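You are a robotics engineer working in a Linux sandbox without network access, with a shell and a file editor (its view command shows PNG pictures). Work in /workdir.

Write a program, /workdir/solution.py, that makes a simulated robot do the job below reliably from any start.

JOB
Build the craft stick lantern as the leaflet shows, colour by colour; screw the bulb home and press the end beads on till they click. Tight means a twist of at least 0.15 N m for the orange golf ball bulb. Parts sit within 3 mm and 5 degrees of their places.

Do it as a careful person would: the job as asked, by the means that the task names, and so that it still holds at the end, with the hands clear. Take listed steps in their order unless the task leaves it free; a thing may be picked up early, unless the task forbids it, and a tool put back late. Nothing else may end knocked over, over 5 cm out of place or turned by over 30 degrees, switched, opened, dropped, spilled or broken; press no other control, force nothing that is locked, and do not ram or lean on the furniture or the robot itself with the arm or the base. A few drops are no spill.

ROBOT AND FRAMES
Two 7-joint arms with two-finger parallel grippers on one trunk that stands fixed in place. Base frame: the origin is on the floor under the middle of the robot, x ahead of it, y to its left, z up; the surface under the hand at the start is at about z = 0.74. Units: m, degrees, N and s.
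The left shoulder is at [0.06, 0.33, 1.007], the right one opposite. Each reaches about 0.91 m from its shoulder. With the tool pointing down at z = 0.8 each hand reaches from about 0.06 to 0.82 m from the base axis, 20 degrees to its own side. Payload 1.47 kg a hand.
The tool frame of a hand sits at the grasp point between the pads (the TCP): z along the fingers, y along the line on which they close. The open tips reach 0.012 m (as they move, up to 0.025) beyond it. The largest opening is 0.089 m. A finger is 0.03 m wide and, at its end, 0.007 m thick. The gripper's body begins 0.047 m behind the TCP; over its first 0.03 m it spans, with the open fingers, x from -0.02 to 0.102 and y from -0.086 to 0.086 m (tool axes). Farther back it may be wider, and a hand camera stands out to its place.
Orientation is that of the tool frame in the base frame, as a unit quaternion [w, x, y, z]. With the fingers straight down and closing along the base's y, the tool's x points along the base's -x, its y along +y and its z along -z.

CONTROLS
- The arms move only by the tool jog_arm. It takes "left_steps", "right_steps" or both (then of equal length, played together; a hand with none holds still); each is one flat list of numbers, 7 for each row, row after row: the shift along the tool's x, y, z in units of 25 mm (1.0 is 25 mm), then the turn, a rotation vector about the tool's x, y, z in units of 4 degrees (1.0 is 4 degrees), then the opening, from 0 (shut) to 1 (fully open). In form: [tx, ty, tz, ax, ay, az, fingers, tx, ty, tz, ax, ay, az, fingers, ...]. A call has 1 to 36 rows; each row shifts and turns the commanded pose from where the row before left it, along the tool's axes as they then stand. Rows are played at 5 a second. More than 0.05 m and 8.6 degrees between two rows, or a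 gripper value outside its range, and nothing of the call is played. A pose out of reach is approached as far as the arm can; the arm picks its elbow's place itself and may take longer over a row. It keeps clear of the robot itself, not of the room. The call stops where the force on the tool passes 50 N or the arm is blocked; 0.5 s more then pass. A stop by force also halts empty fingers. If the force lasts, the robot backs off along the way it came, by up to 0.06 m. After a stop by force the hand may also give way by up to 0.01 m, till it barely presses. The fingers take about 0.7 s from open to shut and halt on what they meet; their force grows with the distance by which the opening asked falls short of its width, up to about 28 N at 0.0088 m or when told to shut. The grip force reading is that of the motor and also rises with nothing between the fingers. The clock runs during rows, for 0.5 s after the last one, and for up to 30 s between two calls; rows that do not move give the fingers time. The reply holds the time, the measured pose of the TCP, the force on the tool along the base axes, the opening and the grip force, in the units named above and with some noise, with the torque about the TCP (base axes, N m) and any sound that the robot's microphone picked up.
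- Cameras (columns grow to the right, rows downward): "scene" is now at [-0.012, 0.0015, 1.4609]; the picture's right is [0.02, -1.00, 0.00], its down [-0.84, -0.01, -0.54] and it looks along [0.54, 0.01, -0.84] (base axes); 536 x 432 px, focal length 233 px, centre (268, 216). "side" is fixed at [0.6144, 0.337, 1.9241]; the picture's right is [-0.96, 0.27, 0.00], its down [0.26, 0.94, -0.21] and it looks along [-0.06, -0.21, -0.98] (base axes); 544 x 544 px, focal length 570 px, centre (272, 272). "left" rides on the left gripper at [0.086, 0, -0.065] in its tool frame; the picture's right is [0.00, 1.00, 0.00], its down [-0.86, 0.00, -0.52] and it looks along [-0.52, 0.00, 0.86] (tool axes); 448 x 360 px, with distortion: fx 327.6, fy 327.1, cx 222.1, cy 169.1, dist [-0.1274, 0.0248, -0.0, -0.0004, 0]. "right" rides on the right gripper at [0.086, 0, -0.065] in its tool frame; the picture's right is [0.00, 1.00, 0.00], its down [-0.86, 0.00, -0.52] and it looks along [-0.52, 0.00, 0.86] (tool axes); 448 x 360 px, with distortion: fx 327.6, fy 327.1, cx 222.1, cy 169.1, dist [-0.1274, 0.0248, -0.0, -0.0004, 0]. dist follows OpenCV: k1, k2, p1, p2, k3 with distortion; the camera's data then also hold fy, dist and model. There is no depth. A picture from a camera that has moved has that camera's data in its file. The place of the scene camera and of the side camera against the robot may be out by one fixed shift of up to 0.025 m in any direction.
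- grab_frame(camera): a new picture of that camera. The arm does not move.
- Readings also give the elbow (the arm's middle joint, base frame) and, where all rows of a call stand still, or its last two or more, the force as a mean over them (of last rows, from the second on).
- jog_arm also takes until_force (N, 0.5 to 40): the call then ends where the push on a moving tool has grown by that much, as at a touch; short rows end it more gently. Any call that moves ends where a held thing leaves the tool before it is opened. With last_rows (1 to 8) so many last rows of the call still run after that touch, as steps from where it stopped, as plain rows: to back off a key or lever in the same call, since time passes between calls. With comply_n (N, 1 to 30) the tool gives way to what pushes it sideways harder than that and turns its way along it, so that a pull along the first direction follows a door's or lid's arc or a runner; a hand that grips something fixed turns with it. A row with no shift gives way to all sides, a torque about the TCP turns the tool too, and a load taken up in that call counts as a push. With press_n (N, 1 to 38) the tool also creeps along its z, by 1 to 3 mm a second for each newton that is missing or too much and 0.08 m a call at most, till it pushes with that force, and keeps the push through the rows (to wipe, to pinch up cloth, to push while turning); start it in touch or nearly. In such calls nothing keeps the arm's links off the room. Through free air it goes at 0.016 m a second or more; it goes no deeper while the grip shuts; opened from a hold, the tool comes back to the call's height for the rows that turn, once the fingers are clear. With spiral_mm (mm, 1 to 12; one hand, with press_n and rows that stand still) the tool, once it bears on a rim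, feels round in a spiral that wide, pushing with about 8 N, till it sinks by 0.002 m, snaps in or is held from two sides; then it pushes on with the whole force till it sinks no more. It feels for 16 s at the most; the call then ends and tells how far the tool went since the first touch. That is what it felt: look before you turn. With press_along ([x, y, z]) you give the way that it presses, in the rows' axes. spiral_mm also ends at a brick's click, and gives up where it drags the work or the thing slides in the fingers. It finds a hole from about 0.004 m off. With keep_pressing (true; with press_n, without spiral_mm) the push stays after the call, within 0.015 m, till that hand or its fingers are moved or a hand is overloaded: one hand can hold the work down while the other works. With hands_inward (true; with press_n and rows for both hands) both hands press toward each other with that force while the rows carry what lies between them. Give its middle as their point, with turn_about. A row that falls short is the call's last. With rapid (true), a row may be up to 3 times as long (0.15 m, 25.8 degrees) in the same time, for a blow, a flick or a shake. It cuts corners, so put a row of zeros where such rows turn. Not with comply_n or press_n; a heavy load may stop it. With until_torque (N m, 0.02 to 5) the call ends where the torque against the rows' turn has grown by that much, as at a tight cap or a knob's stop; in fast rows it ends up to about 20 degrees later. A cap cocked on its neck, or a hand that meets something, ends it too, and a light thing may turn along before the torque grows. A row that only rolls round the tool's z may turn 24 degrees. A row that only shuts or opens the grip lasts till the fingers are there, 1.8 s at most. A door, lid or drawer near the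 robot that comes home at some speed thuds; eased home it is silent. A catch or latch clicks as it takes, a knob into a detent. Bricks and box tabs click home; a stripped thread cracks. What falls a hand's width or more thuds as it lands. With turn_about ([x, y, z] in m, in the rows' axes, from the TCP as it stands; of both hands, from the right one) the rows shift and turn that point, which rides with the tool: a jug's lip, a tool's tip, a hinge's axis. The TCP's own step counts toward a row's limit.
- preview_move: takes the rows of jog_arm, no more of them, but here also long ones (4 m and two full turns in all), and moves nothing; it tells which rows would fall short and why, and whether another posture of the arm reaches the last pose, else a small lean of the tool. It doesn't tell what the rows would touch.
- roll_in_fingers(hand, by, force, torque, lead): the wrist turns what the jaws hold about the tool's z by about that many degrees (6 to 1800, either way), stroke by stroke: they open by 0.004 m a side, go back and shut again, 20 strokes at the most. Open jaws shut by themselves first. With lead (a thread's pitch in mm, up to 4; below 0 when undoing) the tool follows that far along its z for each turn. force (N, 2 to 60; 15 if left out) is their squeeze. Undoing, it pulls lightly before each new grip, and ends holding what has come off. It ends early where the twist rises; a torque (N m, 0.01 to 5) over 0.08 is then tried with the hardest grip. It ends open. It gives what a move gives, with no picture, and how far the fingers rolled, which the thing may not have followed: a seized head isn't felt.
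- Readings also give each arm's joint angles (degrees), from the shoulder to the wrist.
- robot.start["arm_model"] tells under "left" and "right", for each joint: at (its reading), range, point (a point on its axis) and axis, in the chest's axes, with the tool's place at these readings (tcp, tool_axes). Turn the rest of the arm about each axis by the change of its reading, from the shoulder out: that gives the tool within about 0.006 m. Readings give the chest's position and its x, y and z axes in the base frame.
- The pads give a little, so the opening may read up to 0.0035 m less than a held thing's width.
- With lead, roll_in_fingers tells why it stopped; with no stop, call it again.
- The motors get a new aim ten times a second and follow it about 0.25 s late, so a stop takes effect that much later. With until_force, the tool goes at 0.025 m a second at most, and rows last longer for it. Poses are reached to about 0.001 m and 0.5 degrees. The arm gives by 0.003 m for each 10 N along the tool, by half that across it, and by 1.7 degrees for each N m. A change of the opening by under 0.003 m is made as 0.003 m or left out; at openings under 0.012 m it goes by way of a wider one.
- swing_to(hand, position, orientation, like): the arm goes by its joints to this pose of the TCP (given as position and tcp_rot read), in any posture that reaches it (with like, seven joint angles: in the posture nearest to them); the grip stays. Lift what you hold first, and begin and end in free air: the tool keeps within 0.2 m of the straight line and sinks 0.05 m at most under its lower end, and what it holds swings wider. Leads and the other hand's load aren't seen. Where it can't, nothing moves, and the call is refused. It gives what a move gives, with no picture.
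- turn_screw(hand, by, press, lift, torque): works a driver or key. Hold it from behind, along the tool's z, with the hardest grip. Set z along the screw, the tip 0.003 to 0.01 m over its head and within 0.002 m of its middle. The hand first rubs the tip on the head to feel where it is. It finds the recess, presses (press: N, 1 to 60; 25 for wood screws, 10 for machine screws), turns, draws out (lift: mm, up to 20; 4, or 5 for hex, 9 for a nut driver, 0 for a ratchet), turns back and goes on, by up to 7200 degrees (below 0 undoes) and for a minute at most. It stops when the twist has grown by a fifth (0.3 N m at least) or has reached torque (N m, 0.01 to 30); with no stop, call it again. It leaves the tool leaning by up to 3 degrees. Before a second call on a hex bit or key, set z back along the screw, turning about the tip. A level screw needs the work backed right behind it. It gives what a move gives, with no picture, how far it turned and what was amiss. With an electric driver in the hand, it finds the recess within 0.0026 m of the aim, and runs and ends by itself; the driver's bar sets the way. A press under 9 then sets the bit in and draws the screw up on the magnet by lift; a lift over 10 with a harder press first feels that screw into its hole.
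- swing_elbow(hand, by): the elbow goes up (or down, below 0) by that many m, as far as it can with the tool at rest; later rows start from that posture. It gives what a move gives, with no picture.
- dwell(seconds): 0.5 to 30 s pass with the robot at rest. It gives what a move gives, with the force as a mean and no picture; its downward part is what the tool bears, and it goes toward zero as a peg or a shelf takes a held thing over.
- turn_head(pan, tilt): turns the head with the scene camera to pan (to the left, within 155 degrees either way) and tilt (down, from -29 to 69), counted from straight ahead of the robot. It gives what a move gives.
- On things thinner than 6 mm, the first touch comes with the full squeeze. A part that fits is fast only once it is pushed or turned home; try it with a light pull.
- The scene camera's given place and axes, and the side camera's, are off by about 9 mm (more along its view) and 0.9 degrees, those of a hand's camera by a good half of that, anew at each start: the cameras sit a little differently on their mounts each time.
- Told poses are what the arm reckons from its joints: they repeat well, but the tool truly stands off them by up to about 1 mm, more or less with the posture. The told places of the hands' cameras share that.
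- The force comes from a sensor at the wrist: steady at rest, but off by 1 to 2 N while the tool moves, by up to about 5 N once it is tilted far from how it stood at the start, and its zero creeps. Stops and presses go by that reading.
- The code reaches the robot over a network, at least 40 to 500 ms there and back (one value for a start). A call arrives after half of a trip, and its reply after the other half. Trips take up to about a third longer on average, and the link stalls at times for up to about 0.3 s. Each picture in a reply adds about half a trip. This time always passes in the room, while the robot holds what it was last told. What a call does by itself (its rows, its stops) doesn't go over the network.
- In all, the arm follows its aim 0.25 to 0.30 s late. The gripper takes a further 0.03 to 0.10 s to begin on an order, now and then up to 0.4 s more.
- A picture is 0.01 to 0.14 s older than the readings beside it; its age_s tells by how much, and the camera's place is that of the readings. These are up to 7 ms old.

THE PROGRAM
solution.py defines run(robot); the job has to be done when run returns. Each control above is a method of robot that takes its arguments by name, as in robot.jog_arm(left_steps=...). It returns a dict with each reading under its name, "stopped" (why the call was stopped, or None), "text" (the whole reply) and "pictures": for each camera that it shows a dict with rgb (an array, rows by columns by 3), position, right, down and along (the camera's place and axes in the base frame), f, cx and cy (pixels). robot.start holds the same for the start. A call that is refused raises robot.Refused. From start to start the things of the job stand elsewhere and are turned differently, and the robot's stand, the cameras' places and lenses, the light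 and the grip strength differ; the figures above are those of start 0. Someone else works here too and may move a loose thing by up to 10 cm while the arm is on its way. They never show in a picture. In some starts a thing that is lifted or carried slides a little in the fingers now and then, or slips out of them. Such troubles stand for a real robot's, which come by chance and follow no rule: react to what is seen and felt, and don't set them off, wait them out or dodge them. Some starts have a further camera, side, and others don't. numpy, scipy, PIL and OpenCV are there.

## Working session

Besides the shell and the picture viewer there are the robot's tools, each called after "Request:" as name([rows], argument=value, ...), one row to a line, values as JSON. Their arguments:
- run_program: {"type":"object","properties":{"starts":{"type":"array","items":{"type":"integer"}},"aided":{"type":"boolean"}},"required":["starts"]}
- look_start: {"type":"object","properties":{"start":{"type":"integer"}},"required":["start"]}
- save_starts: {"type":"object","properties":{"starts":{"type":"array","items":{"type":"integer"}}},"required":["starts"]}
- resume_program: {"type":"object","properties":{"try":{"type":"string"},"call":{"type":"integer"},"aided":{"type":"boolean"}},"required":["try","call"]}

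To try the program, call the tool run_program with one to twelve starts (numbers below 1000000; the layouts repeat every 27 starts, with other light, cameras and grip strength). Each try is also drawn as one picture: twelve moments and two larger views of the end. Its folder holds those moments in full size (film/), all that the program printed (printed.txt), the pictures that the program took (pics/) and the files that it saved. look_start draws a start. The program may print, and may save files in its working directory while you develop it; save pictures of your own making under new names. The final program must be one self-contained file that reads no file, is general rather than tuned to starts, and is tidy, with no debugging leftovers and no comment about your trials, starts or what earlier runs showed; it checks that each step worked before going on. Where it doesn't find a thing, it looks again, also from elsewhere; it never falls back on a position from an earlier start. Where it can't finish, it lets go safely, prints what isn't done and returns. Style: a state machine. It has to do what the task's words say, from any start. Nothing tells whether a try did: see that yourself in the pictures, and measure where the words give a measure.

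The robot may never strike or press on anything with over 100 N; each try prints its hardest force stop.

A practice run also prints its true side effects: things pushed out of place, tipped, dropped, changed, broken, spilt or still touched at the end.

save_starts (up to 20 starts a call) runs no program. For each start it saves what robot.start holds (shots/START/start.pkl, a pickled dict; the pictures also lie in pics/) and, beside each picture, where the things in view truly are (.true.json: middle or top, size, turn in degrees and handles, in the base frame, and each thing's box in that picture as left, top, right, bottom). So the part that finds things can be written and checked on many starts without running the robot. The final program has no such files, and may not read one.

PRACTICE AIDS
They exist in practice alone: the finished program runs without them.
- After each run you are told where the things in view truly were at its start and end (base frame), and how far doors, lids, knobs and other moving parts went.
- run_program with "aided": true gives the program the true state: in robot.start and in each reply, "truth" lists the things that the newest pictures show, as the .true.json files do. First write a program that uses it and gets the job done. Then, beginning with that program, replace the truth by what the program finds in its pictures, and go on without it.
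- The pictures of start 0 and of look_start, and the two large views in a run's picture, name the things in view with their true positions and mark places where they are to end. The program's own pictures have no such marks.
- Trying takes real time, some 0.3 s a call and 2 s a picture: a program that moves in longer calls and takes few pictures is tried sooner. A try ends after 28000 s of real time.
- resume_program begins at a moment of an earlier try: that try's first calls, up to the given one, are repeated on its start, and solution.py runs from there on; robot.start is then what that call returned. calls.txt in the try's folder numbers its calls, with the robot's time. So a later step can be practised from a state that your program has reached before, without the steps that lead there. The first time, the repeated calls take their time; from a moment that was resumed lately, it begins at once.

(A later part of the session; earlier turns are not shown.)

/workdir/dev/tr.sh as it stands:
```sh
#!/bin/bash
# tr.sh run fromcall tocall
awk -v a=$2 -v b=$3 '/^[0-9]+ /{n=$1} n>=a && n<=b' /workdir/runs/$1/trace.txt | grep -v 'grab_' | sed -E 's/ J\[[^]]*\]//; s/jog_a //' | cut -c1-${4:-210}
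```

Request:
run_program(starts=[10001,10003,10006,10008,10010,10012,10014,10016,10018,10020,10022,10024])

```text
start 10001: the program ran to its end; ended at 1600 s after 819 calls; force stops 0; side effects: none; picture: runs/035_start10001/film.png
truly, at the start (base frame, m): lantern base middle [0.573, -0.007, 0.813], turned -105.0 degrees; green slat middle [0.586, 0.286, 0.756], turned -86.0 degrees; green slat middle [0.486, -0.24, 0.752], turned -60.0 degrees; yellow slat middle [0.494, 0.31, 0.756], turned 99.0 degrees; yellow slat middle [0.73, 0.294, 0.756], turned 99.0 degrees; red slat middle [0.642, -0.29, 0.756], turned -90.0 degrees; red slat middle [0.629, 0.289, 0.756], turned -86.0 degrees; green slat middle [0.555, -0.29, 0.756], turned -90.0 degrees; green slat middle [0.543, 0.283, 0.756], turned -86.0 degrees; yellow slat middle [0.755, 0.157, 0.752], turned -12.0 degrees; yellow slat middle [0.685, -0.29, 0.756], turned -90.0 degrees; red slat middle [0.672, 0.292, 0.756], turned -86.0 degrees; red slat middle [0.599, -0.29, 0.756], turned -90.0 degrees; handle frame middle [0.818, 0.028, 0.769], turned 96.0 degrees; orange golf ball bulb middle [0.604, -0.473, 0.759], turned -83.0 degrees; blue end bead middle [0.723, -0.206, 0.757], turned -94.0 degrees
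truly, at the end (base frame, m): lantern base middle [0.574, -0.007, 0.813], turned -105.0 degrees; green slat middle [0.632, -0.023, 0.775], turned -105.0 degrees; green slat middle [0.516, 0.009, 0.775], turned -105.0 degrees; yellow slat middle [0.558, -0.065, 0.791], turned 165.0 degrees; yellow slat middle [0.59, 0.051, 0.791], turned -15.0 degrees; red slat middle [0.59, 0.051, 0.851], turned -15.0 degrees; red slat middle [0.632, -0.023, 0.806], turned 75.0 degrees; green slat middle [0.558, -0.064, 0.821], turned 165.0 degrees; green slat middle [0.589, 0.051, 0.821], turned 165.0 degrees; yellow slat middle [0.632, -0.023, 0.836], turned -105.0 degrees; yellow slat middle [0.516, 0.009, 0.836], turned 75.0 degrees; red slat middle [0.516, 0.008, 0.806], turned 75.0 degrees; red slat middle [0.558, -0.065, 0.851], turned -15.0 degrees; handle frame middle [0.574, -0.007, 0.883], turned 75.0 degrees; orange golf ball bulb middle [0.574, -0.007, 0.833], turned 17.0 degrees; blue end bead middle [0.616, -0.08, 0.884], turned -95.0 degrees
pick: the green slat is not where it was
[138] search green slat
The lantern is built.
calls 819 time 1600.0 built 18

start 10003: the program ran to its end; ended at 1298 s after 814 calls; force stops 0; side effects: none; picture: runs/035_start10003/film.png
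truly, at the start (base frame, m): lantern base middle [0.498, 0.098, 0.813], turned 27.0 degrees; green slat middle [0.602, 0.463, 0.756], turned -87.0 degrees; green slat middle [0.504, -0.189, 0.756], turned 76.0 degrees; yellow slat middle [0.516, 0.458, 0.756], turned -87.0 degrees; yellow slat middle [0.747, 0.419, 0.756], turned 106.0 degrees; red slat middle [0.642, -0.14, 0.756], turned -90.0 degrees; red slat middle [0.645, 0.465, 0.756], turned -87.0 degrees; green slat middle [0.555, -0.14, 0.756], turned -90.0 degrees; green slat middle [0.559, 0.46, 0.756], turned -87.0 degrees; yellow slat middle [0.495, 0.308, 0.748], turned -31.0 degrees; yellow slat middle [0.685, -0.14, 0.756], turned -90.0 degrees; red slat middle [0.689, 0.468, 0.756], turned -87.0 degrees; red slat middle [0.598, -0.14, 0.756], turned -90.0 degrees; handle frame middle [0.787, 0.198, 0.769], turned -67.0 degrees; orange golf ball bulb middle [0.582, -0.272, 0.767], turned 55.0 degrees; blue end bead middle [0.728, -0.085, 0.757], turned 90.0 degrees
truly, at the end (base frame, m): lantern base middle [0.498, 0.098, 0.813], turned 27.0 degrees; green slat middle [0.445, 0.072, 0.821], turned 117.0 degrees; green slat middle [0.525, 0.044, 0.775], turned 26.0 degrees; yellow slat middle [0.444, 0.072, 0.791], turned 116.0 degrees; yellow slat middle [0.551, 0.125, 0.791], turned -63.0 degrees; red slat middle [0.551, 0.125, 0.851], turned -63.0 degrees; red slat middle [0.444, 0.071, 0.851], turned 117.0 degrees; green slat middle [0.471, 0.152, 0.775], turned 26.0 degrees; green slat middle [0.551, 0.125, 0.821], turned -63.0 degrees; yellow slat middle [0.525, 0.044, 0.836], turned 27.0 degrees; yellow slat middle [0.471, 0.152, 0.836], turned -153.0 degrees; red slat middle [0.471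, 0.152, 0.806], turned 26.0 degrees; red slat middle [0.525, 0.045, 0.806], turned 27.0 degrees; handle frame middle [0.498, 0.098, 0.883], turned -154.0 degrees; orange golf ball bulb middle [0.498, 0.098, 0.833], turned -29.0 degrees; blue end bead middle [0.417, 0.125, 0.884], turned -139.0 degrees
The lantern is built.
calls 814 time 1298.4 built 18

start 10006: the program ran to its end; ended at 1289 s after 828 calls; force stops 0; side effects: none; picture: runs/035_start10006/film.png
truly, at the start (base frame, m): lantern base middle [0.483, 0.03, 0.813], turned 11.0 degrees; green slat middle [0.598, 0.355, 0.756], turned -90.0 degrees; green slat middle [0.401, -0.265, 0.748], turned 73.0 degrees; yellow slat middle [0.512, 0.355, 0.756], turned -90.0 degrees; yellow slat middle [0.728, 0.355, 0.756], turned -90.0 degrees; red slat middle [0.651, -0.203, 0.756], turned -91.0 degrees; red slat middle [0.641, 0.355, 0.756], turned -90.0 degrees; green slat middle [0.542, -0.223, 0.756], turned 81.0 degrees; green slat middle [0.555, 0.355, 0.756], turned -90.0 degrees; yellow slat middle [0.647, 0.197, 0.752], turned 52.0 degrees; yellow slat middle [0.695, -0.203, 0.756], turned -91.0 degrees; red slat middle [0.685, 0.355, 0.756], turned -90.0 degrees; red slat middle [0.608, -0.202, 0.756], turned -91.0 degrees; handle frame middle [0.819, 0.111, 0.769], turned 36.0 degrees; orange golf ball bulb middle [0.602, -0.332, 0.767], turned 97.0 degrees; blue end bead middle [0.739, -0.149, 0.757], turned 89.0 degrees
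truly, at the end (base frame, m): lantern base middle [0.482, 0.03, 0.813], turned 11.0 degrees; green slat middle [0.471, 0.088, 0.821], turned 11.0 degrees; green slat middle [0.542, 0.041, 0.775], turned 101.0 degrees; yellow slat middle [0.424, 0.018, 0.836], turned -79.0 degrees; yellow slat middle [0.471, 0.088, 0.791], turned 11.0 degrees; red slat middle [0.471, 0.088, 0.851], turned -169.0 degrees; red slat middle [0.424, 0.018, 0.806], turned -79.0 degrees; green slat middle [0.424, 0.018, 0.775], turned 101.0 degrees; green slat middle [0.494, -0.03, 0.821], turned -169.0 degrees; yellow slat middle [0.494, -0.029, 0.791], turned 12.0 degrees; yellow slat middle [0.542, 0.041, 0.836], turned -79.0 degrees; red slat middle [0.542, 0.041, 0.806], turned -79.0 degrees; red slat middle [0.495, -0.03, 0.851], turned -169.0 degrees; handle frame middle [0.483, 0.029, 0.883], turned 101.0 degrees; orange golf ball bulb middle [0.482, 0.03, 0.833], turned 48.0 degrees; blue end bead middle [0.53, 0.1, 0.884], turned -34.0 degrees
[474] set_down yellow slat
The lantern is built.
calls 828 time 1288.9 built 18

start 10008: the program ran to its end; ended at 1298 s after 829 calls; force stops 0; side effects: none; picture: runs/035_start10008/film.png
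truly, at the start (base frame, m): lantern base middle [0.529, -0.051, 0.813], turned 53.0 degrees; green slat middle [0.586, 0.31, 0.756], turned -81.0 degrees; green slat middle [0.51, -0.294, 0.756], turned -88.0 degrees; yellow slat middle [0.5, 0.296, 0.756], turned -81.0 degrees; yellow slat middle [0.748, 0.225, 0.752], turned -63.0 degrees; red slat middle [0.64, -0.289, 0.756], turned -88.0 degrees; red slat middle [0.628, 0.317, 0.756], turned -81.0 degrees; green slat middle [0.553, -0.293, 0.756], turned -88.0 degrees; green slat middle [0.543, 0.303, 0.756], turned -81.0 degrees; yellow slat middle [0.563, 0.168, 0.752], turned 37.0 degrees; yellow slat middle [0.683, -0.288, 0.756], turned -88.0 degrees; red slat middle [0.671, 0.324, 0.756], turned -81.0 degrees; red slat middle [0.596, -0.291, 0.756], turned -88.0 degrees; handle frame middle [0.846, 0.023, 0.769], turned 110.0 degrees; orange golf ball bulb middle [0.597, -0.465, 0.759], turned -94.0 degrees; blue end bead middle [0.734, -0.235, 0.757], turned 133.0 degrees
truly, at the end (base frame, m): lantern base middle [0.527, -0.052, 0.813], turned 53.0 degrees; green slat middle [0.563, -0.004, 0.821], turned -37.0 degrees; green slat middle [0.575, -0.088, 0.775], turned 53.0 degrees; yellow slat middle [0.49, -0.099, 0.791], turned -37.0 degrees; yellow slat middle [0.575, -0.088, 0.836], turned -127.0 degrees; red slat middle [0.563, -0.004, 0.851], turned -37.0 degrees; red slat middle [0.491, -0.099, 0.851], turned 143.0 degrees; green slat middle [0.479, -0.016, 0.775], turned -127.0 degrees; green slat middle [0.491, -0.099, 0.821], turned -37.0 degrees; yellow slat middle [0.563, -0.004, 0.791], turned -37.0 degrees; yellow slat middle [0.479, -0.016, 0.836], turned 53.0 degrees; red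 slat middle [0.575, -0.088, 0.806], turned -127.0 degrees; red slat middle [0.479, -0.015, 0.806], turned 53.0 degrees; handle frame middle [0.527, -0.052, 0.883], turned 53.0 degrees; orange golf ball bulb middle [0.527, -0.052, 0.833], turned 80.0 degrees; blue end bead middle [0.611, -0.04, 0.884], turned -85.0 degrees
pick: the right hand did not get through: stopped in row 5 (right hand): the held thing left the tool; the commanded pose is now the measured one
[93] search bulb
The lantern is built.
calls 829 time 1297.4 built 18

start 10010: the program ran to its end; ended at 1631 s after 938 calls; force stops 0; side effects: none; picture: runs/035_start10010/film.png
truly, at the start (base frame, m): lantern base middle [0.529, 0.124, 0.813], turned 67.0 degrees; green slat middle [0.596, 0.475, 0.756], turned -95.0 degrees; green slat middle [0.512, -0.14, 0.756], turned -90.0 degrees; yellow slat middle [0.51, 0.483, 0.756], turned -95.0 degrees; yellow slat middle [0.725, 0.463, 0.756], turned -95.0 degrees; red slat middle [0.679, -0.303, 0.748], turned 0.0 degrees; red slat middle [0.639, 0.471, 0.756], turned -95.0 degrees; green slat middle [0.555, -0.14, 0.756], turned -90.0 degrees; green slat middle [0.553, 0.479, 0.756], turned -95.0 degrees; yellow slat middle [0.682, 0.338, 0.756], turned -2.0 degrees; yellow slat middle [0.685, -0.14, 0.756], turned -90.0 degrees; red slat middle [0.682, 0.467, 0.756], turned -95.0 degrees; red slat middle [0.598, -0.14, 0.756], turned -90.0 degrees; handle frame middle [0.853, 0.189, 0.769], turned 101.0 degrees; orange golf ball bulb middle [0.63, -0.25, 0.785], turned 90.0 degrees; blue end bead middle [0.745, -0.104, 0.757], turned 166.0 degrees
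truly, at the end (base frame, m): lantern base middle [0.552, 0.212, 0.813], turned 67.0 degrees; green slat middle [0.529, 0.156, 0.775], turned -22.0 degrees; green slat middle [0.497, 0.235, 0.821], turned -113.0 degrees; yellow slat middle [0.529, 0.156, 0.836], turned 157.0 degrees; yellow slat middle [0.497, 0.235, 0.791], turned 68.0 degrees; red slat middle [0.497, 0.235, 0.851], turned -113.0 degrees; red slat middle [0.575, 0.267, 0.806], turned -23.0 degrees; green slat middle [0.575, 0.267, 0.775], turned -23.0 degrees; green slat middle [0.608, 0.188, 0.821], turned 67.0 degrees; yellow slat middle [0.608, 0.188, 0.791], turned -113.0 degrees; yellow slat middle [0.575, 0.267, 0.836], turned -23.0 degrees; red slat middle [0.608, 0.188, 0.851], turned 67.0 degrees; red slat middle [0.529, 0.156, 0.806], turned -23.0 degrees; handle frame middle [0.552, 0.212, 0.883], turned 157.0 degrees; orange golf ball bulb middle [0.552, 0.212, 0.833], turned -43.0 degrees; blue end bead middle [0.474, 0.18, 0.884], turned -157.0 degrees
[95] find_lantern bulb
[102] lay_aside bulb
[106] search bulb
[575] set_down red slat
mount: the right hand did not get through: stopped in row 22 (right hand): the held thing left the tool; the commanded pose is now the measured one
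[793] search bead
[822] set_down bead
The lantern is built.
calls 938 time 1630.8 built 18

start 10012: the program ran to its end; ended at 1432 s after 844 calls; force stops 0; side effects: none; picture: runs/035_start10012/film.png
truly, at the start (base frame, m): lantern base middle [0.549, 0.056, 0.813], turned 153.0 degrees; green slat middle [0.6, 0.35, 0.756], turned -98.0 degrees; green slat middle [0.434, -0.222, 0.752], turned -3.0 degrees; yellow slat middle [0.514, 0.362, 0.756], turned -98.0 degrees; yellow slat middle [0.729, 0.333, 0.756], turned -98.0 degrees; red slat middle [0.64, -0.235, 0.756], turned -91.0 degrees; red slat middle [0.643, 0.345, 0.756], turned -98.0 degrees; green slat middle [0.553, -0.234, 0.756], turned -91.0 degrees; green slat middle [0.557, 0.356, 0.756], turned -98.0 degrees; yellow slat middle [0.606, 0.229, 0.756], turned -8.0 degrees; yellow slat middle [0.683, -0.236, 0.756], turned -91.0 degrees; red slat middle [0.686, 0.339, 0.756], turned -98.0 degrees; red slat middle [0.596, -0.235, 0.756], turned -91.0 degrees; handle frame middle [0.805, 0.083, 0.769], turned 3.0 degrees; orange golf ball bulb middle [0.552, -0.37, 0.767], turned -179.0 degrees; blue end bead middle [0.739, -0.156, 0.757], turned -167.0 degrees
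truly, at the end (base frame, m): lantern base middle [0.55, 0.056, 0.813], turned 154.0 degrees; green slat middle [0.576, 0.11, 0.775], turned -26.0 degrees; green slat middle [0.523, 0.002, 0.775], turned -26.0 degrees; yellow slat middle [0.496, 0.083, 0.791], turned 63.0 degrees; yellow slat middle [0.524, 0.002, 0.836], turned -26.0 degrees; red slat middle [0.523, 0.002, 0.806], turned 154.0 degrees; red slat middle [0.603, 0.03, 0.851], turned 64.0 degrees; green slat middle [0.604, 0.029, 0.821], turned 63.0 degrees; green slat middle [0.496, 0.083, 0.821], turned -116.0 degrees; yellow slat middle [0.603, 0.03, 0.791], turned 63.0 degrees; yellow slat middle [0.576, 0.109, 0.836], turned -26.0 degrees; red slat middle [0.496, 0.082, 0.851], turned 64.0 degrees; red slat middle [0.576, 0.11, 0.806], turned 153.0 degrees; handle frame middle [0.55, 0.056, 0.883], turned 154.0 degrees; orange golf ball bulb middle [0.55, 0.056, 0.833], turned -21.0 degrees; blue end bead middle [0.63, 0.083, 0.884], turned -129.0 degrees
[590] set_down handle frame
The lantern is built.
calls 844 time 1431.8 built 18

start 10014: the program ran to its end; ended at 1301 s after 823 calls; force stops 0; side effects: none; picture: runs/035_start10014/film.png
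truly, at the start (base frame, m): lantern base middle [0.571, -0.031, 0.813], turned -81.0 degrees; green slat middle [0.598, 0.326, 0.756], turned -89.0 degrees; green slat middle [0.527, -0.279, 0.756], turned -92.0 degrees; yellow slat middle [0.511, 0.325, 0.756], turned -89.0 degrees; yellow slat middle [0.727, 0.327, 0.756], turned -89.0 degrees; red slat middle [0.656, -0.283, 0.756], turned -92.0 degrees; red slat middle [0.641, 0.326, 0.756], turned -89.0 degrees; green slat middle [0.467, -0.256, 0.748], turned 91.0 degrees; green slat middle [0.555, 0.326, 0.756], turned -89.0 degrees; yellow slat middle [0.59, 0.167, 0.752], turned -46.0 degrees; yellow slat middle [0.694, -0.345, 0.756], turned -95.0 degrees; red slat middle [0.684, 0.327, 0.756], turned -89.0 degrees; red slat middle [0.577, -0.212, 0.752], turned 97.0 degrees; handle frame middle [0.854, 0.033, 0.769], turned -71.0 degrees; orange golf ball bulb middle [0.64, -0.393, 0.785], turned 88.0 degrees; blue end bead middle [0.624, -0.212, 0.757], turned 22.0 degrees
truly, at the end (base frame, m): lantern base middle [0.489, 0.007, 0.813], turned -86.0 degrees; green slat middle [0.429, 0.004, 0.821], turned -86.0 degrees; green slat middle [0.485, 0.068, 0.775], turned 4.0 degrees; yellow slat middle [0.549, 0.011, 0.791], turned 94.0 degrees; yellow slat middle [0.492, -0.053, 0.836], turned -176.0 degrees; red slat middle [0.549, 0.011, 0.851], turned 94.0 degrees; red slat middle [0.485, 0.068, 0.806], turned -176.0 degrees; green slat middle [0.493, -0.052, 0.775], turned -176.0 degrees; green slat middle [0.548, 0.011, 0.821], turned 94.0 degrees; yellow slat middle [0.485, 0.067, 0.836], turned 4.0 degrees; yellow slat middle [0.429, 0.004, 0.791], turned 93.0 degrees; red slat middle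 [0.492, -0.052, 0.806], turned -176.0 degrees; red slat middle [0.429, 0.004, 0.851], turned 93.0 degrees; handle frame middle [0.489, 0.008, 0.883], turned 4.0 degrees; orange golf ball bulb middle [0.489, 0.007, 0.833], turned -140.0 degrees; blue end bead middle [0.425, 0.064, 0.884], turned -4.0 degrees
[94] find_lantern bulb
[179] make_out green slat
The lantern is built.
calls 823 time 1301.3 built 18

start 10016: the program ran to its end; ended at 1734 s after 988 calls; force stops 0; side effects: none; picture: runs/035_start10016/film.png
truly, at the start (base frame, m): lantern base middle [0.521, 0.019, 0.813], turned -19.0 degrees; green slat middle [0.598, 0.355, 0.756], turned -90.0 degrees; green slat middle [0.527, -0.277, 0.756], turned 117.0 degrees; yellow slat middle [0.486, 0.301, 0.752], turned -103.0 degrees; yellow slat middle [0.753, 0.304, 0.752], turned 107.0 degrees; red slat middle [0.635, -0.242, 0.756], turned -90.0 degrees; red slat middle [0.641, 0.355, 0.756], turned -90.0 degrees; green slat middle [0.425, -0.256, 0.748], turned 68.0 degrees; green slat middle [0.555, 0.355, 0.756], turned -90.0 degrees; yellow slat middle [0.604, 0.217, 0.756], turned -168.0 degrees; yellow slat middle [0.678, -0.242, 0.756], turned -90.0 degrees; red slat middle [0.685, 0.355, 0.756], turned -90.0 degrees; red slat middle [0.592, -0.242, 0.756], turned -90.0 degrees; handle frame middle [0.792, 0.107, 0.769], turned 156.0 degrees; orange golf ball bulb middle [0.623, -0.352, 0.785], turned 90.0 degrees; blue end bead middle [0.721, -0.187, 0.757], turned 90.0 degrees
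truly, at the end (base frame, m): lantern base middle [0.518, 0.022, 0.813], turned -20.0 degrees; green slat middle [0.538, 0.078, 0.821], turned -20.0 degrees; green slat middle [0.462, 0.043, 0.775], turned -110.0 degrees; yellow slat middle [0.461, 0.042, 0.836], turned -110.0 degrees; yellow slat middle [0.497, -0.035, 0.791], turned 160.0 degrees; red slat middle [0.497, -0.034, 0.851], turned -20.0 degrees; red slat middle [0.575, 0.001, 0.806], turned 70.0 degrees; green slat middle [0.574, 0.002, 0.775], turned 70.0 degrees; green slat middle [0.497, -0.034, 0.821], turned -20.0 degrees; yellow slat middle [0.538, 0.078, 0.791], turned 160.0 degrees; yellow slat middle [0.574, 0.001, 0.836], turned 70.0 degrees; red slat middle [0.461, 0.043, 0.806], turned 70.0 degrees; red slat middle [0.538, 0.078, 0.851], turned 160.0 degrees; handle frame middle [0.518, 0.022, 0.883], turned 70.0 degrees; orange golf ball bulb middle [0.518, 0.022, 0.833], turned 178.0 degrees; blue end bead middle [0.554, -0.055, 0.884], turned 160.0 degrees
pick: the red slat is not where it was
[307] search red slat
[741] set_down bead
mount: jog_arm was refused: the controller broke the call off; the robot may have moved
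[786] lay_aside bead
[791] search bead
[871] set_down bead
pick: the left hand did not get through: stopped in row 3 (left hand): the arm was blocked (forearm on something outside); the commanded pose is now the measured one
pick: the left hand did not get through: stopped in row 2 (left hand): the arm was blocked (forearm on something outside); the commanded pose is now the measured one
[935] set_down bead
The lantern is built.
calls 988 time 1734.0 built 18

start 10018: the program ran to its end; ended at 1371 s after 806 calls; force stops 0; side effects: none; picture: runs/035_start10018/film.png
truly, at the start (base frame, m): lantern base middle [0.499, 0.003, 0.813], turned 136.0 degrees; green slat middle [0.592, 0.35, 0.756], turned -84.0 degrees; green slat middle [0.482, -0.245, 0.752], turned 130.0 degrees; yellow slat middle [0.506, 0.34, 0.756], turned -84.0 degrees; yellow slat middle [0.744, 0.287, 0.756], turned -83.0 degrees; red slat middle [0.642, -0.217, 0.756], turned -87.0 degrees; red slat middle [0.635, 0.355, 0.756], turned -84.0 degrees; green slat middle [0.555, -0.222, 0.756], turned -87.0 degrees; green slat middle [0.549, 0.345, 0.756], turned -84.0 degrees; yellow slat middle [0.627, 0.233, 0.756], turned 6.0 degrees; yellow slat middle [0.685, -0.215, 0.756], turned -87.0 degrees; red slat middle [0.678, 0.36, 0.756], turned -84.0 degrees; red slat middle [0.599, -0.219, 0.756], turned -87.0 degrees; handle frame middle [0.772, 0.049, 0.773], turned -96.0 degrees; orange golf ball bulb middle [0.636, -0.327, 0.785], turned 93.0 degrees; blue end bead middle [0.734, -0.15, 0.757], turned 87.0 degrees
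truly, at the end (base frame, m): lantern base middle [0.499, 0.003, 0.813], turned 136.0 degrees; green slat middle [0.541, 0.047, 0.821], turned -44.0 degrees; green slat middle [0.542, -0.038, 0.775], turned 46.0 degrees; yellow slat middle [0.543, -0.038, 0.836], turned 46.0 degrees; yellow slat middle [0.541, 0.047, 0.791], turned 136.0 degrees; red slat middle [0.541, 0.047, 0.851], turned 136.0 degrees; red slat middle [0.542, -0.038, 0.806], turned 46.0 degrees; green slat middle [0.456, 0.044, 0.775], turned -134.0 degrees; green slat middle [0.457, -0.039, 0.821], turned -44.0 degrees; yellow slat middle [0.457, -0.041, 0.791], turned -44.0 degrees; yellow slat middle [0.456, 0.045, 0.836], turned 46.0 degrees; red slat middle [0.456, 0.045, 0.806], turned 46.0 degrees; red slat middle [0.458, -0.04, 0.851], turned 136.0 degrees; handle frame middle [0.5, 0.003, 0.883], turned -134.0 degrees; orange golf ball bulb middle [0.499, 0.003, 0.833], turned 68.0 degrees; blue end bead middle [0.501, -0.081, 0.884], turned 2.0 degrees
[438] search yellow slat
The lantern is built.
calls 806 time 1371.1 built 18

start 10020: the program ran to its end; ended at 1353 s after 901 calls; force stops 0; side effects: none; picture: runs/035_start10020/film.png
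truly, at the start (base frame, m): lantern base middle [0.55, -0.041, 0.813], turned -176.0 degrees; green slat middle [0.6, 0.275, 0.756], turned -88.0 degrees; green slat middle [0.369, -0.323, 0.748], turned 47.0 degrees; yellow slat middle [0.491, 0.2, 0.752], turned -98.0 degrees; yellow slat middle [0.73, 0.279, 0.756], turned -88.0 degrees; red slat middle [0.642, -0.34, 0.756], turned -90.0 degrees; red slat middle [0.643, 0.276, 0.756], turned -88.0 degrees; green slat middle [0.508, -0.331, 0.756], turned 89.0 degrees; green slat middle [0.557, 0.273, 0.756], turned -88.0 degrees; yellow slat middle [0.626, 0.155, 0.756], turned 2.0 degrees; yellow slat middle [0.685, -0.34, 0.756], turned -90.0 degrees; red slat middle [0.686, 0.277, 0.756], turned -88.0 degrees; red slat middle [0.599, -0.34, 0.756], turned -90.0 degrees; handle frame middle [0.833, -0.026, 0.769], turned 172.0 degrees; orange golf ball bulb middle [0.63, -0.45, 0.785], turned 90.0 degrees; blue end bead middle [0.728, -0.285, 0.757], turned 90.0 degrees
truly, at the end (base frame, m): lantern base middle [0.549, -0.041, 0.813], turned 180.0 degrees; green slat middle [0.489, -0.04, 0.775], turned -90.0 degrees; green slat middle [0.609, -0.041, 0.775], turned 90.0 degrees; yellow slat middle [0.609, -0.041, 0.836], turned -90.0 degrees; yellow slat middle [0.489, -0.041, 0.836], turned 90.0 degrees; red slat middle [0.61, -0.041, 0.806], turned 90.0 degrees; red slat middle [0.549, -0.101, 0.851], turned 180.0 degrees; green slat middle [0.549, 0.019, 0.821], turned 1.0 degrees; green slat middle [0.549, -0.101, 0.821], turned -180.0 degrees; yellow slat middle [0.55, 0.019, 0.791], turned 0.0 degrees; yellow slat middle [0.549, -0.101, 0.791], turned 0.0 degrees; red slat middle [0.549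, 0.019, 0.851], turned 0.0 degrees; red slat middle [0.489, -0.041, 0.806], turned -90.0 degrees; handle frame middle [0.549, -0.041, 0.883], turned 90.0 degrees; orange golf ball bulb middle [0.549, -0.041, 0.833], turned -158.0 degrees; blue end bead middle [0.61, 0.019, 0.884], turned -135.0 degrees
[84] make_out bulb
mount: the right hand did not get through: stopped in row 6 (right hand): the held thing left the tool; the commanded pose is now the measured one
mount: the right hand did not get through: stopped in row 7 (right hand): the held thing left the tool; the commanded pose is now the measured one
[624] search handle frame
[649] set_down handle frame
The lantern is built.
calls 901 time 1353.0 built 18

start 10022: the program ran to its end; ended at 1773 s after 998 calls; force stops 0; side effects: none; picture: runs/035_start10022/film.png
truly, at the start (base frame, m): lantern base middle [0.496, 0.045, 0.813], turned 176.0 degrees; green slat middle [0.496, 0.228, 0.748], turned 145.0 degrees; green slat middle [0.48, -0.258, 0.752], turned 118.0 degrees; yellow slat middle [0.504, 0.419, 0.752], turned 98.0 degrees; yellow slat middle [0.787, 0.309, 0.748], turned 89.0 degrees; red slat middle [0.642, -0.24, 0.756], turned -90.0 degrees; red slat middle [0.642, 0.377, 0.756], turned -90.0 degrees; green slat middle [0.555, -0.24, 0.756], turned -90.0 degrees; green slat middle [0.556, 0.377, 0.756], turned -90.0 degrees; yellow slat middle [0.659, 0.227, 0.752], turned 136.0 degrees; yellow slat middle [0.685, -0.24, 0.756], turned -90.0 degrees; red slat middle [0.685, 0.377, 0.756], turned -90.0 degrees; red slat middle [0.598, -0.24, 0.756], turned -90.0 degrees; handle frame middle [0.839, 0.067, 0.769], turned 53.0 degrees; orange golf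 ball bulb middle [0.704, -0.411, 0.759], turned -99.0 degrees; blue end bead middle [0.746, -0.181, 0.757], turned -118.0 degrees
truly, at the end (base frame, m): lantern base middle [0.495, 0.045, 0.813], turned 172.0 degrees; green slat middle [0.503, 0.104, 0.821], turned 172.0 degrees; green slat middle [0.487, -0.015, 0.821], turned -7.0 degrees; yellow slat middle [0.487, -0.015, 0.791], turned -8.0 degrees; yellow slat middle [0.436, 0.053, 0.836], turned -98.0 degrees; red slat middle [0.504, 0.104, 0.851], turned -8.0 degrees; red slat middle [0.555, 0.037, 0.806], turned -98.0 degrees; green slat middle [0.436, 0.053, 0.775], turned -98.0 degrees; green slat middle [0.555, 0.036, 0.775], turned -98.0 degrees; yellow slat middle [0.555, 0.036, 0.836], turned 82.0 degrees; yellow slat middle [0.504, 0.104, 0.791], turned -8.0 degrees; red slat middle [0.436, 0.053, 0.806], turned 82.0 degrees; red slat middle [0.488, -0.014, 0.851], turned 172.0 degrees; handle frame middle [0.496, 0.045, 0.883], turned 82.0 degrees; orange golf ball bulb middle [0.495, 0.045, 0.833], turned 26.0 degrees; blue end bead middle [0.547, -0.023, 0.884], turned 66.0 degrees
[90] set_down bulb
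[483] search yellow slat
[524] hand_over yellow slat
[530] set_down yellow slat
mount: the left hand did not get through: stopped in row 24 (left hand): the held thing left the tool; the commanded pose is now the measured one
[674] make_out handle frame
mount: the right hand did not get through: stopped in row 9 (right hand): the held thing left the tool; the commanded pose is now the measured one
[941] set_down bead
The lantern is built.
calls 998 time 1772.9 built 18

start 10024: the program ran to its end; ended at 1648 s after 998 calls; force stops 0; side effects: none; picture: runs/035_start10024/film.png
truly, at the start (base frame, m): lantern base middle [0.519, -0.136, 0.813], turned -174.0 degrees; green slat middle [0.601, 0.253, 0.756], turned -92.0 degrees; green slat middle [0.353, -0.317, 0.748], turned 56.0 degrees; yellow slat middle [0.504, 0.288, 0.756], turned 93.0 degrees; yellow slat middle [0.654, 0.066, 0.748], turned -179.0 degrees; red slat middle [0.642, -0.358, 0.756], turned -92.0 degrees; red slat middle [0.644, 0.252, 0.756], turned -92.0 degrees; green slat middle [0.556, -0.356, 0.756], turned -92.0 degrees; green slat middle [0.558, 0.254, 0.756], turned -92.0 degrees; yellow slat middle [0.513, 0.115, 0.752], turned 82.0 degrees; yellow slat middle [0.686, -0.359, 0.756], turned -92.0 degrees; red slat middle [0.758, 0.229, 0.752], turned -94.0 degrees; red slat middle [0.599, -0.357, 0.756], turned -92.0 degrees; handle frame middle [0.731, -0.058, 0.773], turned 2.0 degrees; orange golf ball bulb middle [0.584, -0.472, 0.767], turned 97.0 degrees; blue end bead middle [0.752, -0.288, 0.757], turned -94.0 degrees
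truly, at the end (base frame, m): lantern base middle [0.52, -0.136, 0.813], turned -174.0 degrees; green slat middle [0.513, -0.076, 0.821], turned -174.0 degrees; green slat middle [0.46, -0.142, 0.775], turned 96.0 degrees; yellow slat middle [0.513, -0.076, 0.791], turned 6.0 degrees; yellow slat middle [0.46, -0.143, 0.836], turned -84.0 degrees; red slat middle [0.46, -0.142, 0.806], turned 96.0 degrees; red slat middle [0.513, -0.076, 0.851], turned -173.0 degrees; green slat middle [0.579, -0.13, 0.775], turned 96.0 degrees; green slat middle [0.526, -0.196, 0.821], turned 6.0 degrees; yellow slat middle [0.58, -0.129, 0.836], turned 96.0 degrees; yellow slat middle [0.527, -0.196, 0.791], turned 6.0 degrees; red slat middle [0.526, -0.196, 0.851], turned 6.0 degrees; red slat middle [0.579, -0.129, 0.806], turned 96.0 degrees; handle frame middle [0.52, -0.136, 0.883], turned -84.0 degrees; orange golf ball bulb middle [0.52, -0.136, 0.833], turned 39.0 degrees; blue end bead middle [0.573, -0.07, 0.884], turned -118.0 degrees
[167] make_out green slat
pick: the yellow slat is not where it was
[255] search yellow slat
pick: the right hand did not get through: stopped in row 5 (right hand): the held thing left the tool; the commanded pose is now the measured one
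[500] hand_over yellow slat
[505] set_down yellow slat
[565] make_out yellow slat
[596] hand_over yellow slat
[602] set_down yellow slat
[700] set_down red slat
The lantern is built.
calls 998 time 1647.7 built 18
```

```bash
cd /workdir; dev/tr.sh 035_start10016 736 800 260 | head -90
```

```text
  held [-18.3  -0.   17.8] ypr [-179.9  -70.9    0.9] world [ 751.1 -244.4  799.6] ypr [-5.1 89.3  2.2] rel [-304.2  176.    59.7] ypr [-172.7   89.3   -4.4]
== route bead call 736 t 1268.2 tries 0
  choice 9.6 [ 615.4 -246.   781. ] ypr [-59.  -19.1 179.9]
== set_down bead call 736 t 1268.2 tries 0
737 right=17 t=1273.5 r p[0.6152, -0.2462, 0.8212] z[ 0.17 -0.28 -0.94] F[0.6, -0.2, -0.7] T[0.01, 0.09, -0.04] g 0.0184
738 right=10 until=3 t=1276.3 r p[0.6157, -0.2465, 0.7811] z[ 0.17 -0.28 -0.94] F[0.7, 0.2, -0.1] T[-0.02, 0.05, -0.04] g 0.0184
739 right=1 t=1277.5 r p[0.6156, -0.2466, 0.781] z[ 0.17 -0.28 -0.94] F[0.5, 0.0, -0.4] T[-0.01, 0.07, -0.05] g 0.0289
740 right=2 t=1278.7 r p[0.6135, -0.2426, 0.7924] z[ 0.17 -0.28 -0.94] F[0.4, -0.1, -0.8] T[-0.03, 0.06, -0.05] g 0.0289
741 right=5 t=1280.4 r p[0.6141, -0.2437, 0.8425] z[ 0.17 -0.28 -0.94] F[0.6, 0.1, -0.7] T[-0.04, 0.08, -0.05] g 0.0289
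== inspect bead call 741 t 1280.4 tries 1
742 right=1 t=1282.2 r p[0.6137, -0.2436, 0.8421] z[ 0.17 -0.28 -0.94] F[0.4, 0.0, -0.5] T[-0.01, 0.07, -0.05] g 0.0697
743 swing  t=1283.9 r p[0.6256, -0.2261, 0.8615] z[-0.03 -0.3  -0.95] F[0.4, 0.6, -0.1] T[-0.09, 0.07, -0.02] g 0.0697
744 right=1 t=1284.8 r p[0.6257, -0.2265, 0.8616] z[-0.03 -0.3  -0.95] F[0.2, 0.4, -0.3] T[-0.07, 0.04, -0.03] g 0.0697
746 swing  t=1288.1 r p[0.5799, -0.1968, 0.8458] z[ 0.45 -0.35 -0.82] F[1.1, -0.5, -0.6] T[0.04, 0.11, -0.04] g 0.0697
747 right=1 t=1289.0 r p[0.5803, -0.1973, 0.8456] z[ 0.45 -0.35 -0.82] F[0.9, -0.6, -0.8] T[0.05, 0.06, -0.03] g 0.0697
749 swing  t=1292.6 r p[0.6147, -0.2763, 0.858] z[-0.    0.15 -0.99] F[0.3, -0.1, -0.5] T[0.03, 0.05, -0.02] g 0.0697
750 right=1 t=1293.6 r p[0.6145, -0.2764, 0.8581] z[-0.    0.15 -0.99] F[0.4, -0.1, -0.4] T[0.02, 0.07, -0.01] g 0.0697
  part [ 609.9 -236.9  757.5] ypr [-80.8  89.9 -20.8] axis [ 0.5  -0.87  0.  ]
== pick bead call 751 t 1293.6 tries 1
  pickplan [ 0.614 -0.245  0.758] 2.9 right True [-0.43  0.75 -0.5 ]
752 swing  t=1297.5 r p[0.6189, -0.2653, 0.8385] z[-0.21  0.35 -0.92] F[-0.3, -0.1, 0.3] T[0.02, -0.05, -0.04] g 0.0697
753 swing  t=1299.9 r p[0.6206, -0.2531, 0.8382] z[-0.35  0.57 -0.75] F[-0.2, 0.2, 0.3] T[-0.04, -0.03, -0.03] g 0.0697
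754 swing  t=1302.2 r p[0.6202, -0.2547, 0.8574] z[-0.43  0.75 -0.5 ] F[-0.3, -0.1, 0.7] T[-0.06, -0.05, -0.06] g 0.0697
755 right=2 t=1303.4 r p[0.6202, -0.2545, 0.8272] z[-0.43  0.75 -0.5 ] F[-0.3, 0.1, 0.9] T[-0.1, -0.07, -0.05] g 0.0697
756 right=1 t=1304.8 r p[0.62, -0.2549, 0.8269] z[-0.43  0.75 -0.5 ] F[-0.4, 0.1, 0.8] T[-0.08, -0.07, -0.05] g 0.0309
757 right=1 t=1305.8 r p[0.62, -0.2548, 0.8269] z[-0.43  0.75 -0.5 ] F[-0.5, 0.1, 0.7] T[-0.06, -0.07, -0.06] g 0.0309
759 right=1 t=1307.2 r p[0.6203, -0.2549, 0.8147] z[-0.43  0.75 -0.5 ] F[-0.4, 0.2, 0.9] T[-0.1, -0.08, -0.06] g 0.0309
760 right=8 until=4 t=1309.6 r p[0.6198, -0.2549, 0.7764] z[-0.43  0.75 -0.5 ] F[-0.4, 0.1, 0.9] T[-0.1, -0.08, -0.06] g 0.0309
761 right=1 t=1310.6 r p[0.6199, -0.2551, 0.7767] z[-0.43  0.75 -0.5 ] F[-0.4, 0.1, 1.1] T[-0.12, -0.09, -0.05] g 0.0309
763 right=1 t=1312.3 r p[0.6199, -0.2551, 0.7766] z[-0.43  0.75 -0.5 ] F[-0.3, 0.1, 0.9] T[-0.1, -0.08, -0.05] g 0.0184
764 right=5 t=1314.1 r p[0.6196, -0.2542, 0.8266] z[-0.43  0.75 -0.5 ] F[-0.4, 0.0, 0.6] T[-0.07, -0.07, -0.07] g 0.0184
765 right=1 t=1315.0 r p[0.6198, -0.2542, 0.8267] z[-0.43  0.75 -0.5 ] F[-0.2, 0.0, 0.7] T[-0.07, -0.06, -0.05] g 0.0184
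  held [-7.   0.1 26.7] ypr [  -0.1   30.2 -179.7] world [ 610.1 -237.1  807.3] ypr [ -68.   -89.8 -171.7] rel [-168.5  214.8   67.5] ypr [148.4 -89.8 170.9]
== route bead call 766 t 1315.0 tries 1
  choice 0.3 [424.7 -15.5 896.8] ypr [175.8  30.2 179.5]
== mount bead call 766 t 1315.0 tries 1
767 right=36 t=1324.1 r p[0.5185, 0.0028, 0.9673] z[ 0.45 -0.09 -0.89] F[0.9, -0.9, -0.9] T[0.13, 0.08, 0.02] g 0.0184
768 right=4 t=1325.8 r p[0.5007, 0.0219, 0.957] z[ 0.5  -0.03 -0.87] F[0.8, -0.8, -1.1] T[0.1, 0.05, 0.04] g 0.0184
769 right=1 t=1326.8 r p[0.5007, 0.0222, 0.9575] z[ 0.5  -0.03 -0.86] F[0.9, -0.8, -0.8] T[0.11, 0.08, 0.04] g 0.0184
  held [-7.   0.  26.6] ypr [  -0.1   29.7 -179.7] world [520.1  21.1 938. ] ypr [176.    0.4  -0.3] rel [  0.4  -0.4 197.8] ypr [14.9  0.3 -0.2]
  base [519.6  20.8 740.3] ypr [160.6   0.    0. ] sc 0.34 blue:87/0.62 china:9/1.00 cream:539/0.87 foot:74/0.62 green:121/0.85 hole:17/0.41 orange:65/0.32 post:15/0.87 red:169/0.50 white:15/0.27 yellow:103/0.84
771 right=5 t=1329.1 r p[0.4237, -0.0139, 0.9192] z[ 0.49 -0.04 -0.87] F[1.0, -0.9, -0.6] T[0.11, 0.12, 0.04] g 0.0184
772 right=1 t=1330.0 r p[0.4237, -0.0141, 0.9189] z[ 0.49 -0.04 -0.87] F[1.1, -0.9, -0.8] T[0.12, 0.11, 0.03] g 0.0184
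  held [-6.9  0.  26.6] ypr [  -0.1   29.5 -179.7] world [442.9 -15.5 899.2] ypr [175.5   0.2   0.1] rel [ 60.2  59.9 158.9] ypr [15.   0.2  0.1]
  base [518.9  20.4 741.2] ypr [161.   -0.1   0. ] sc 0.26 blue:104/0.78 brown:133/0.59 china:13/1.00 cream:791/0.51 foot:424/0.66 green:386/0.63 hole:34/0.65 orange:101/0.75 post:44/0.75 red:404/0.61 rim:86/0.88 white:48/0.69 yellow:373/0.83
774 right=3 t=1333.1 r p[0.4236, -0.0145, 0.9113] z[ 0.49 -0.03 -0.87] F[0.9, -1.0, -0.7] T[0.14, 0.07, 0.05] g 0.0184
775 right=7 until=5 t=1335.4 r p[0.4244, -0.0152, 0.9023] z[ 0.49 -0.03 -0.87] F[1.5, -2.1, -0.8] T[0.1, 0.07, 0.02] g 0.0184 STOP stopped in row 7 (right hand): the force on the tool changed by as much as was asked; the commanded pose now lies on the row's li
776 right=1 t=1336.4 r p[0.4244, -0.0152, 0.9023] z[ 0.49 -0.03 -0.87] F[1.0, -2.5, -1.5] T[0.08, 0.1, 0.0] g 0.0184
  held [-7.   0.1 26.6] ypr [  -0.1   29.4 -179.7] world [443.5 -16.4 882.6] ypr [175.8   0.1   0. ] rel [ 59.4  59.4 141.3] ypr [14.8  0.2  0. ]
778 jog_arm REFUSED the controller broke the call off; the robot may have moved
!! mount jog_arm was refused: the controller broke the call off; the robot may have moved
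== recover bead call 778 t 1336.4 tries 2
779 right=1 t=1351.0 r p[0.4193, -0.0191, 0.8968] z[ 0.5  -0.04 -0.86] F[1.0, -1.0, -0.3] T[0.11, 0.04, 0.04] g 0.0184
780 right=6 t=1353.0 r p[0.4196, -0.0187, 0.947] z[ 0.5  -0.04 -0.86] F[1.1, -1.0, -0.9] T[0.12, 0.09, 0.04] g 0.0184
781 right=1 t=1354.0 r p[0.4196, -0.0187, 0.9472] z[ 0.5  -0.04 -0.86] F[0.9, -0.9, -0.9] T[0.12, 0.07, 0.03] g 0.0184
  held [-7.1  0.1 26.5] ypr [  -0.1   29.3 -179.7] world [438.9 -20.2 927.9] ypr [174.7   0.8  -0.4] rel [ 62.6  64.5 186.6] ypr [13.7  0.9 -0.4]
== lay_aside bead call 782 t 1354.0 tries 2
783 right=36 t=1363.1 r p[0.3682, 0.229, 0.8084] z[-0.09 -0.15 -0.98] F[0.2, 0.4, -0.3] T[-0.06, 0.04, -0.03] g 0.0184
784 right=8 until=3 t=1365.5 r p[0.3682, 0.2289, 0.7694] z[-0.09 -0.15 -0.98] F[0.0, 0.3, -0.5] T[-0.06, 0.02, -0.03] g 0.0184
785 right=1 t=1366.7 r p[0.3682, 0.2289, 0.7693] z[-0.09 -0.15 -0.98] F[0.2, 0.4, -0.4] T[-0.06, 0.05, -0.03] g 0.0391
786 right=5 t=1368.4 r p[0.3683, 0.2293, 0.8196] z[-0.09 -0.15 -0.98] F[0.0, 0.4, -0.4] T[-0.06, 0.02, -0.03] g 0.0391
== search bead call 786 t 1368.4 tries 3
787 right=1 t=1370.2 r p[0.3685, 0.2293, 0.8196] z[-0.09 -0.15 -0.98] F[0.2, 0.5, -0.5] T[-0.07, 0.04, -0.03] g 0.0704
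788 right=2 t=1371.8 r p[0.3392, 0.1772, 0.8193] z[-0.09 -0.15 -0.98] F[0.3, 0.5, -0.2] T[-0.07, 0.07, -0.03] g 0.0704
789 swing  t=1373.9 r p[0.417, 0.1969, 0.9963] z[ 0.12  0.26 -0.96] F[0.4, -0.4, -0.3] T[0.08, 0.07, -0.01] g 0.0704
790 right=1 t=1375.6 r p[0.4169, 0.1967, 0.9962] z[ 0.12  0.26 -0.96] F[0.4, -0.6, -0.3] T[0.1, 0.06, -0.01] g 0.0704
== choose bead call 791 t 1375.6 tries 3
  pickplan [ 0.78  -0.31   0.752] 2.4 right True [ 0.5   0.   -0.87]
  pickplan [0.365 0.22  0.754] 0.0 right True [-0.  0. -1.]
== inspect bead call 791 t 1375.6 tries 3
792 swing  t=1379.8 r p[0.3331, 0.1971, 0.8522] z[ 0.29  0.36 -0.89] F[1.0, -1.1, -0.5] T[0.17, 0.11, 0.07] g 0.0704
793 right=1 t=1380.8 r p[0.3334, 0.1974, 0.8526] z[ 0.28  0.36 -0.89] F[0.8, -1.0, -0.4] T[0.16, 0.09, 0.05] g 0.0704
795 swing  t=1384.2 r p[0.3918, 0.2325, 0.8526] z[-0.16 -0.03 -0.99] F[-0.2, 0.6, -0.2] T[-0.07, 0.0, -0.02] g 0.0704
796 right=1 t=1385.3 r p[0.392, 0.2323, 0.8526] z[-0.16 -0.03 -0.99] F[-0.1, 0.6, -0.3] T[-0.07, 0.01, -0.01] g 0.0704
798 swing  t=1388.7 r p[0.3888, 0.2151, 0.8468] z[ 0.11  0.04 -0.99] F[0.7, -0.2, -0.6] T[0.05, 0.11, -0.02] g 0.0704
799 swing  t=1390.8 r p[0.3438, 0.1837, 0.8473] z[ 0.25  0.21 -0.94] F[0.4, -0.8, -0.5] T[0.14, 0.06, 0.02] g 0.0704
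800 right=1 t=1391.8 r p[0.3439, 0.1838, 0.8469] z[ 0.25  0.21 -0.94] F[0.6, -0.7, -0.7] T[0.13, 0.08, 0.01] g 0.0704
```

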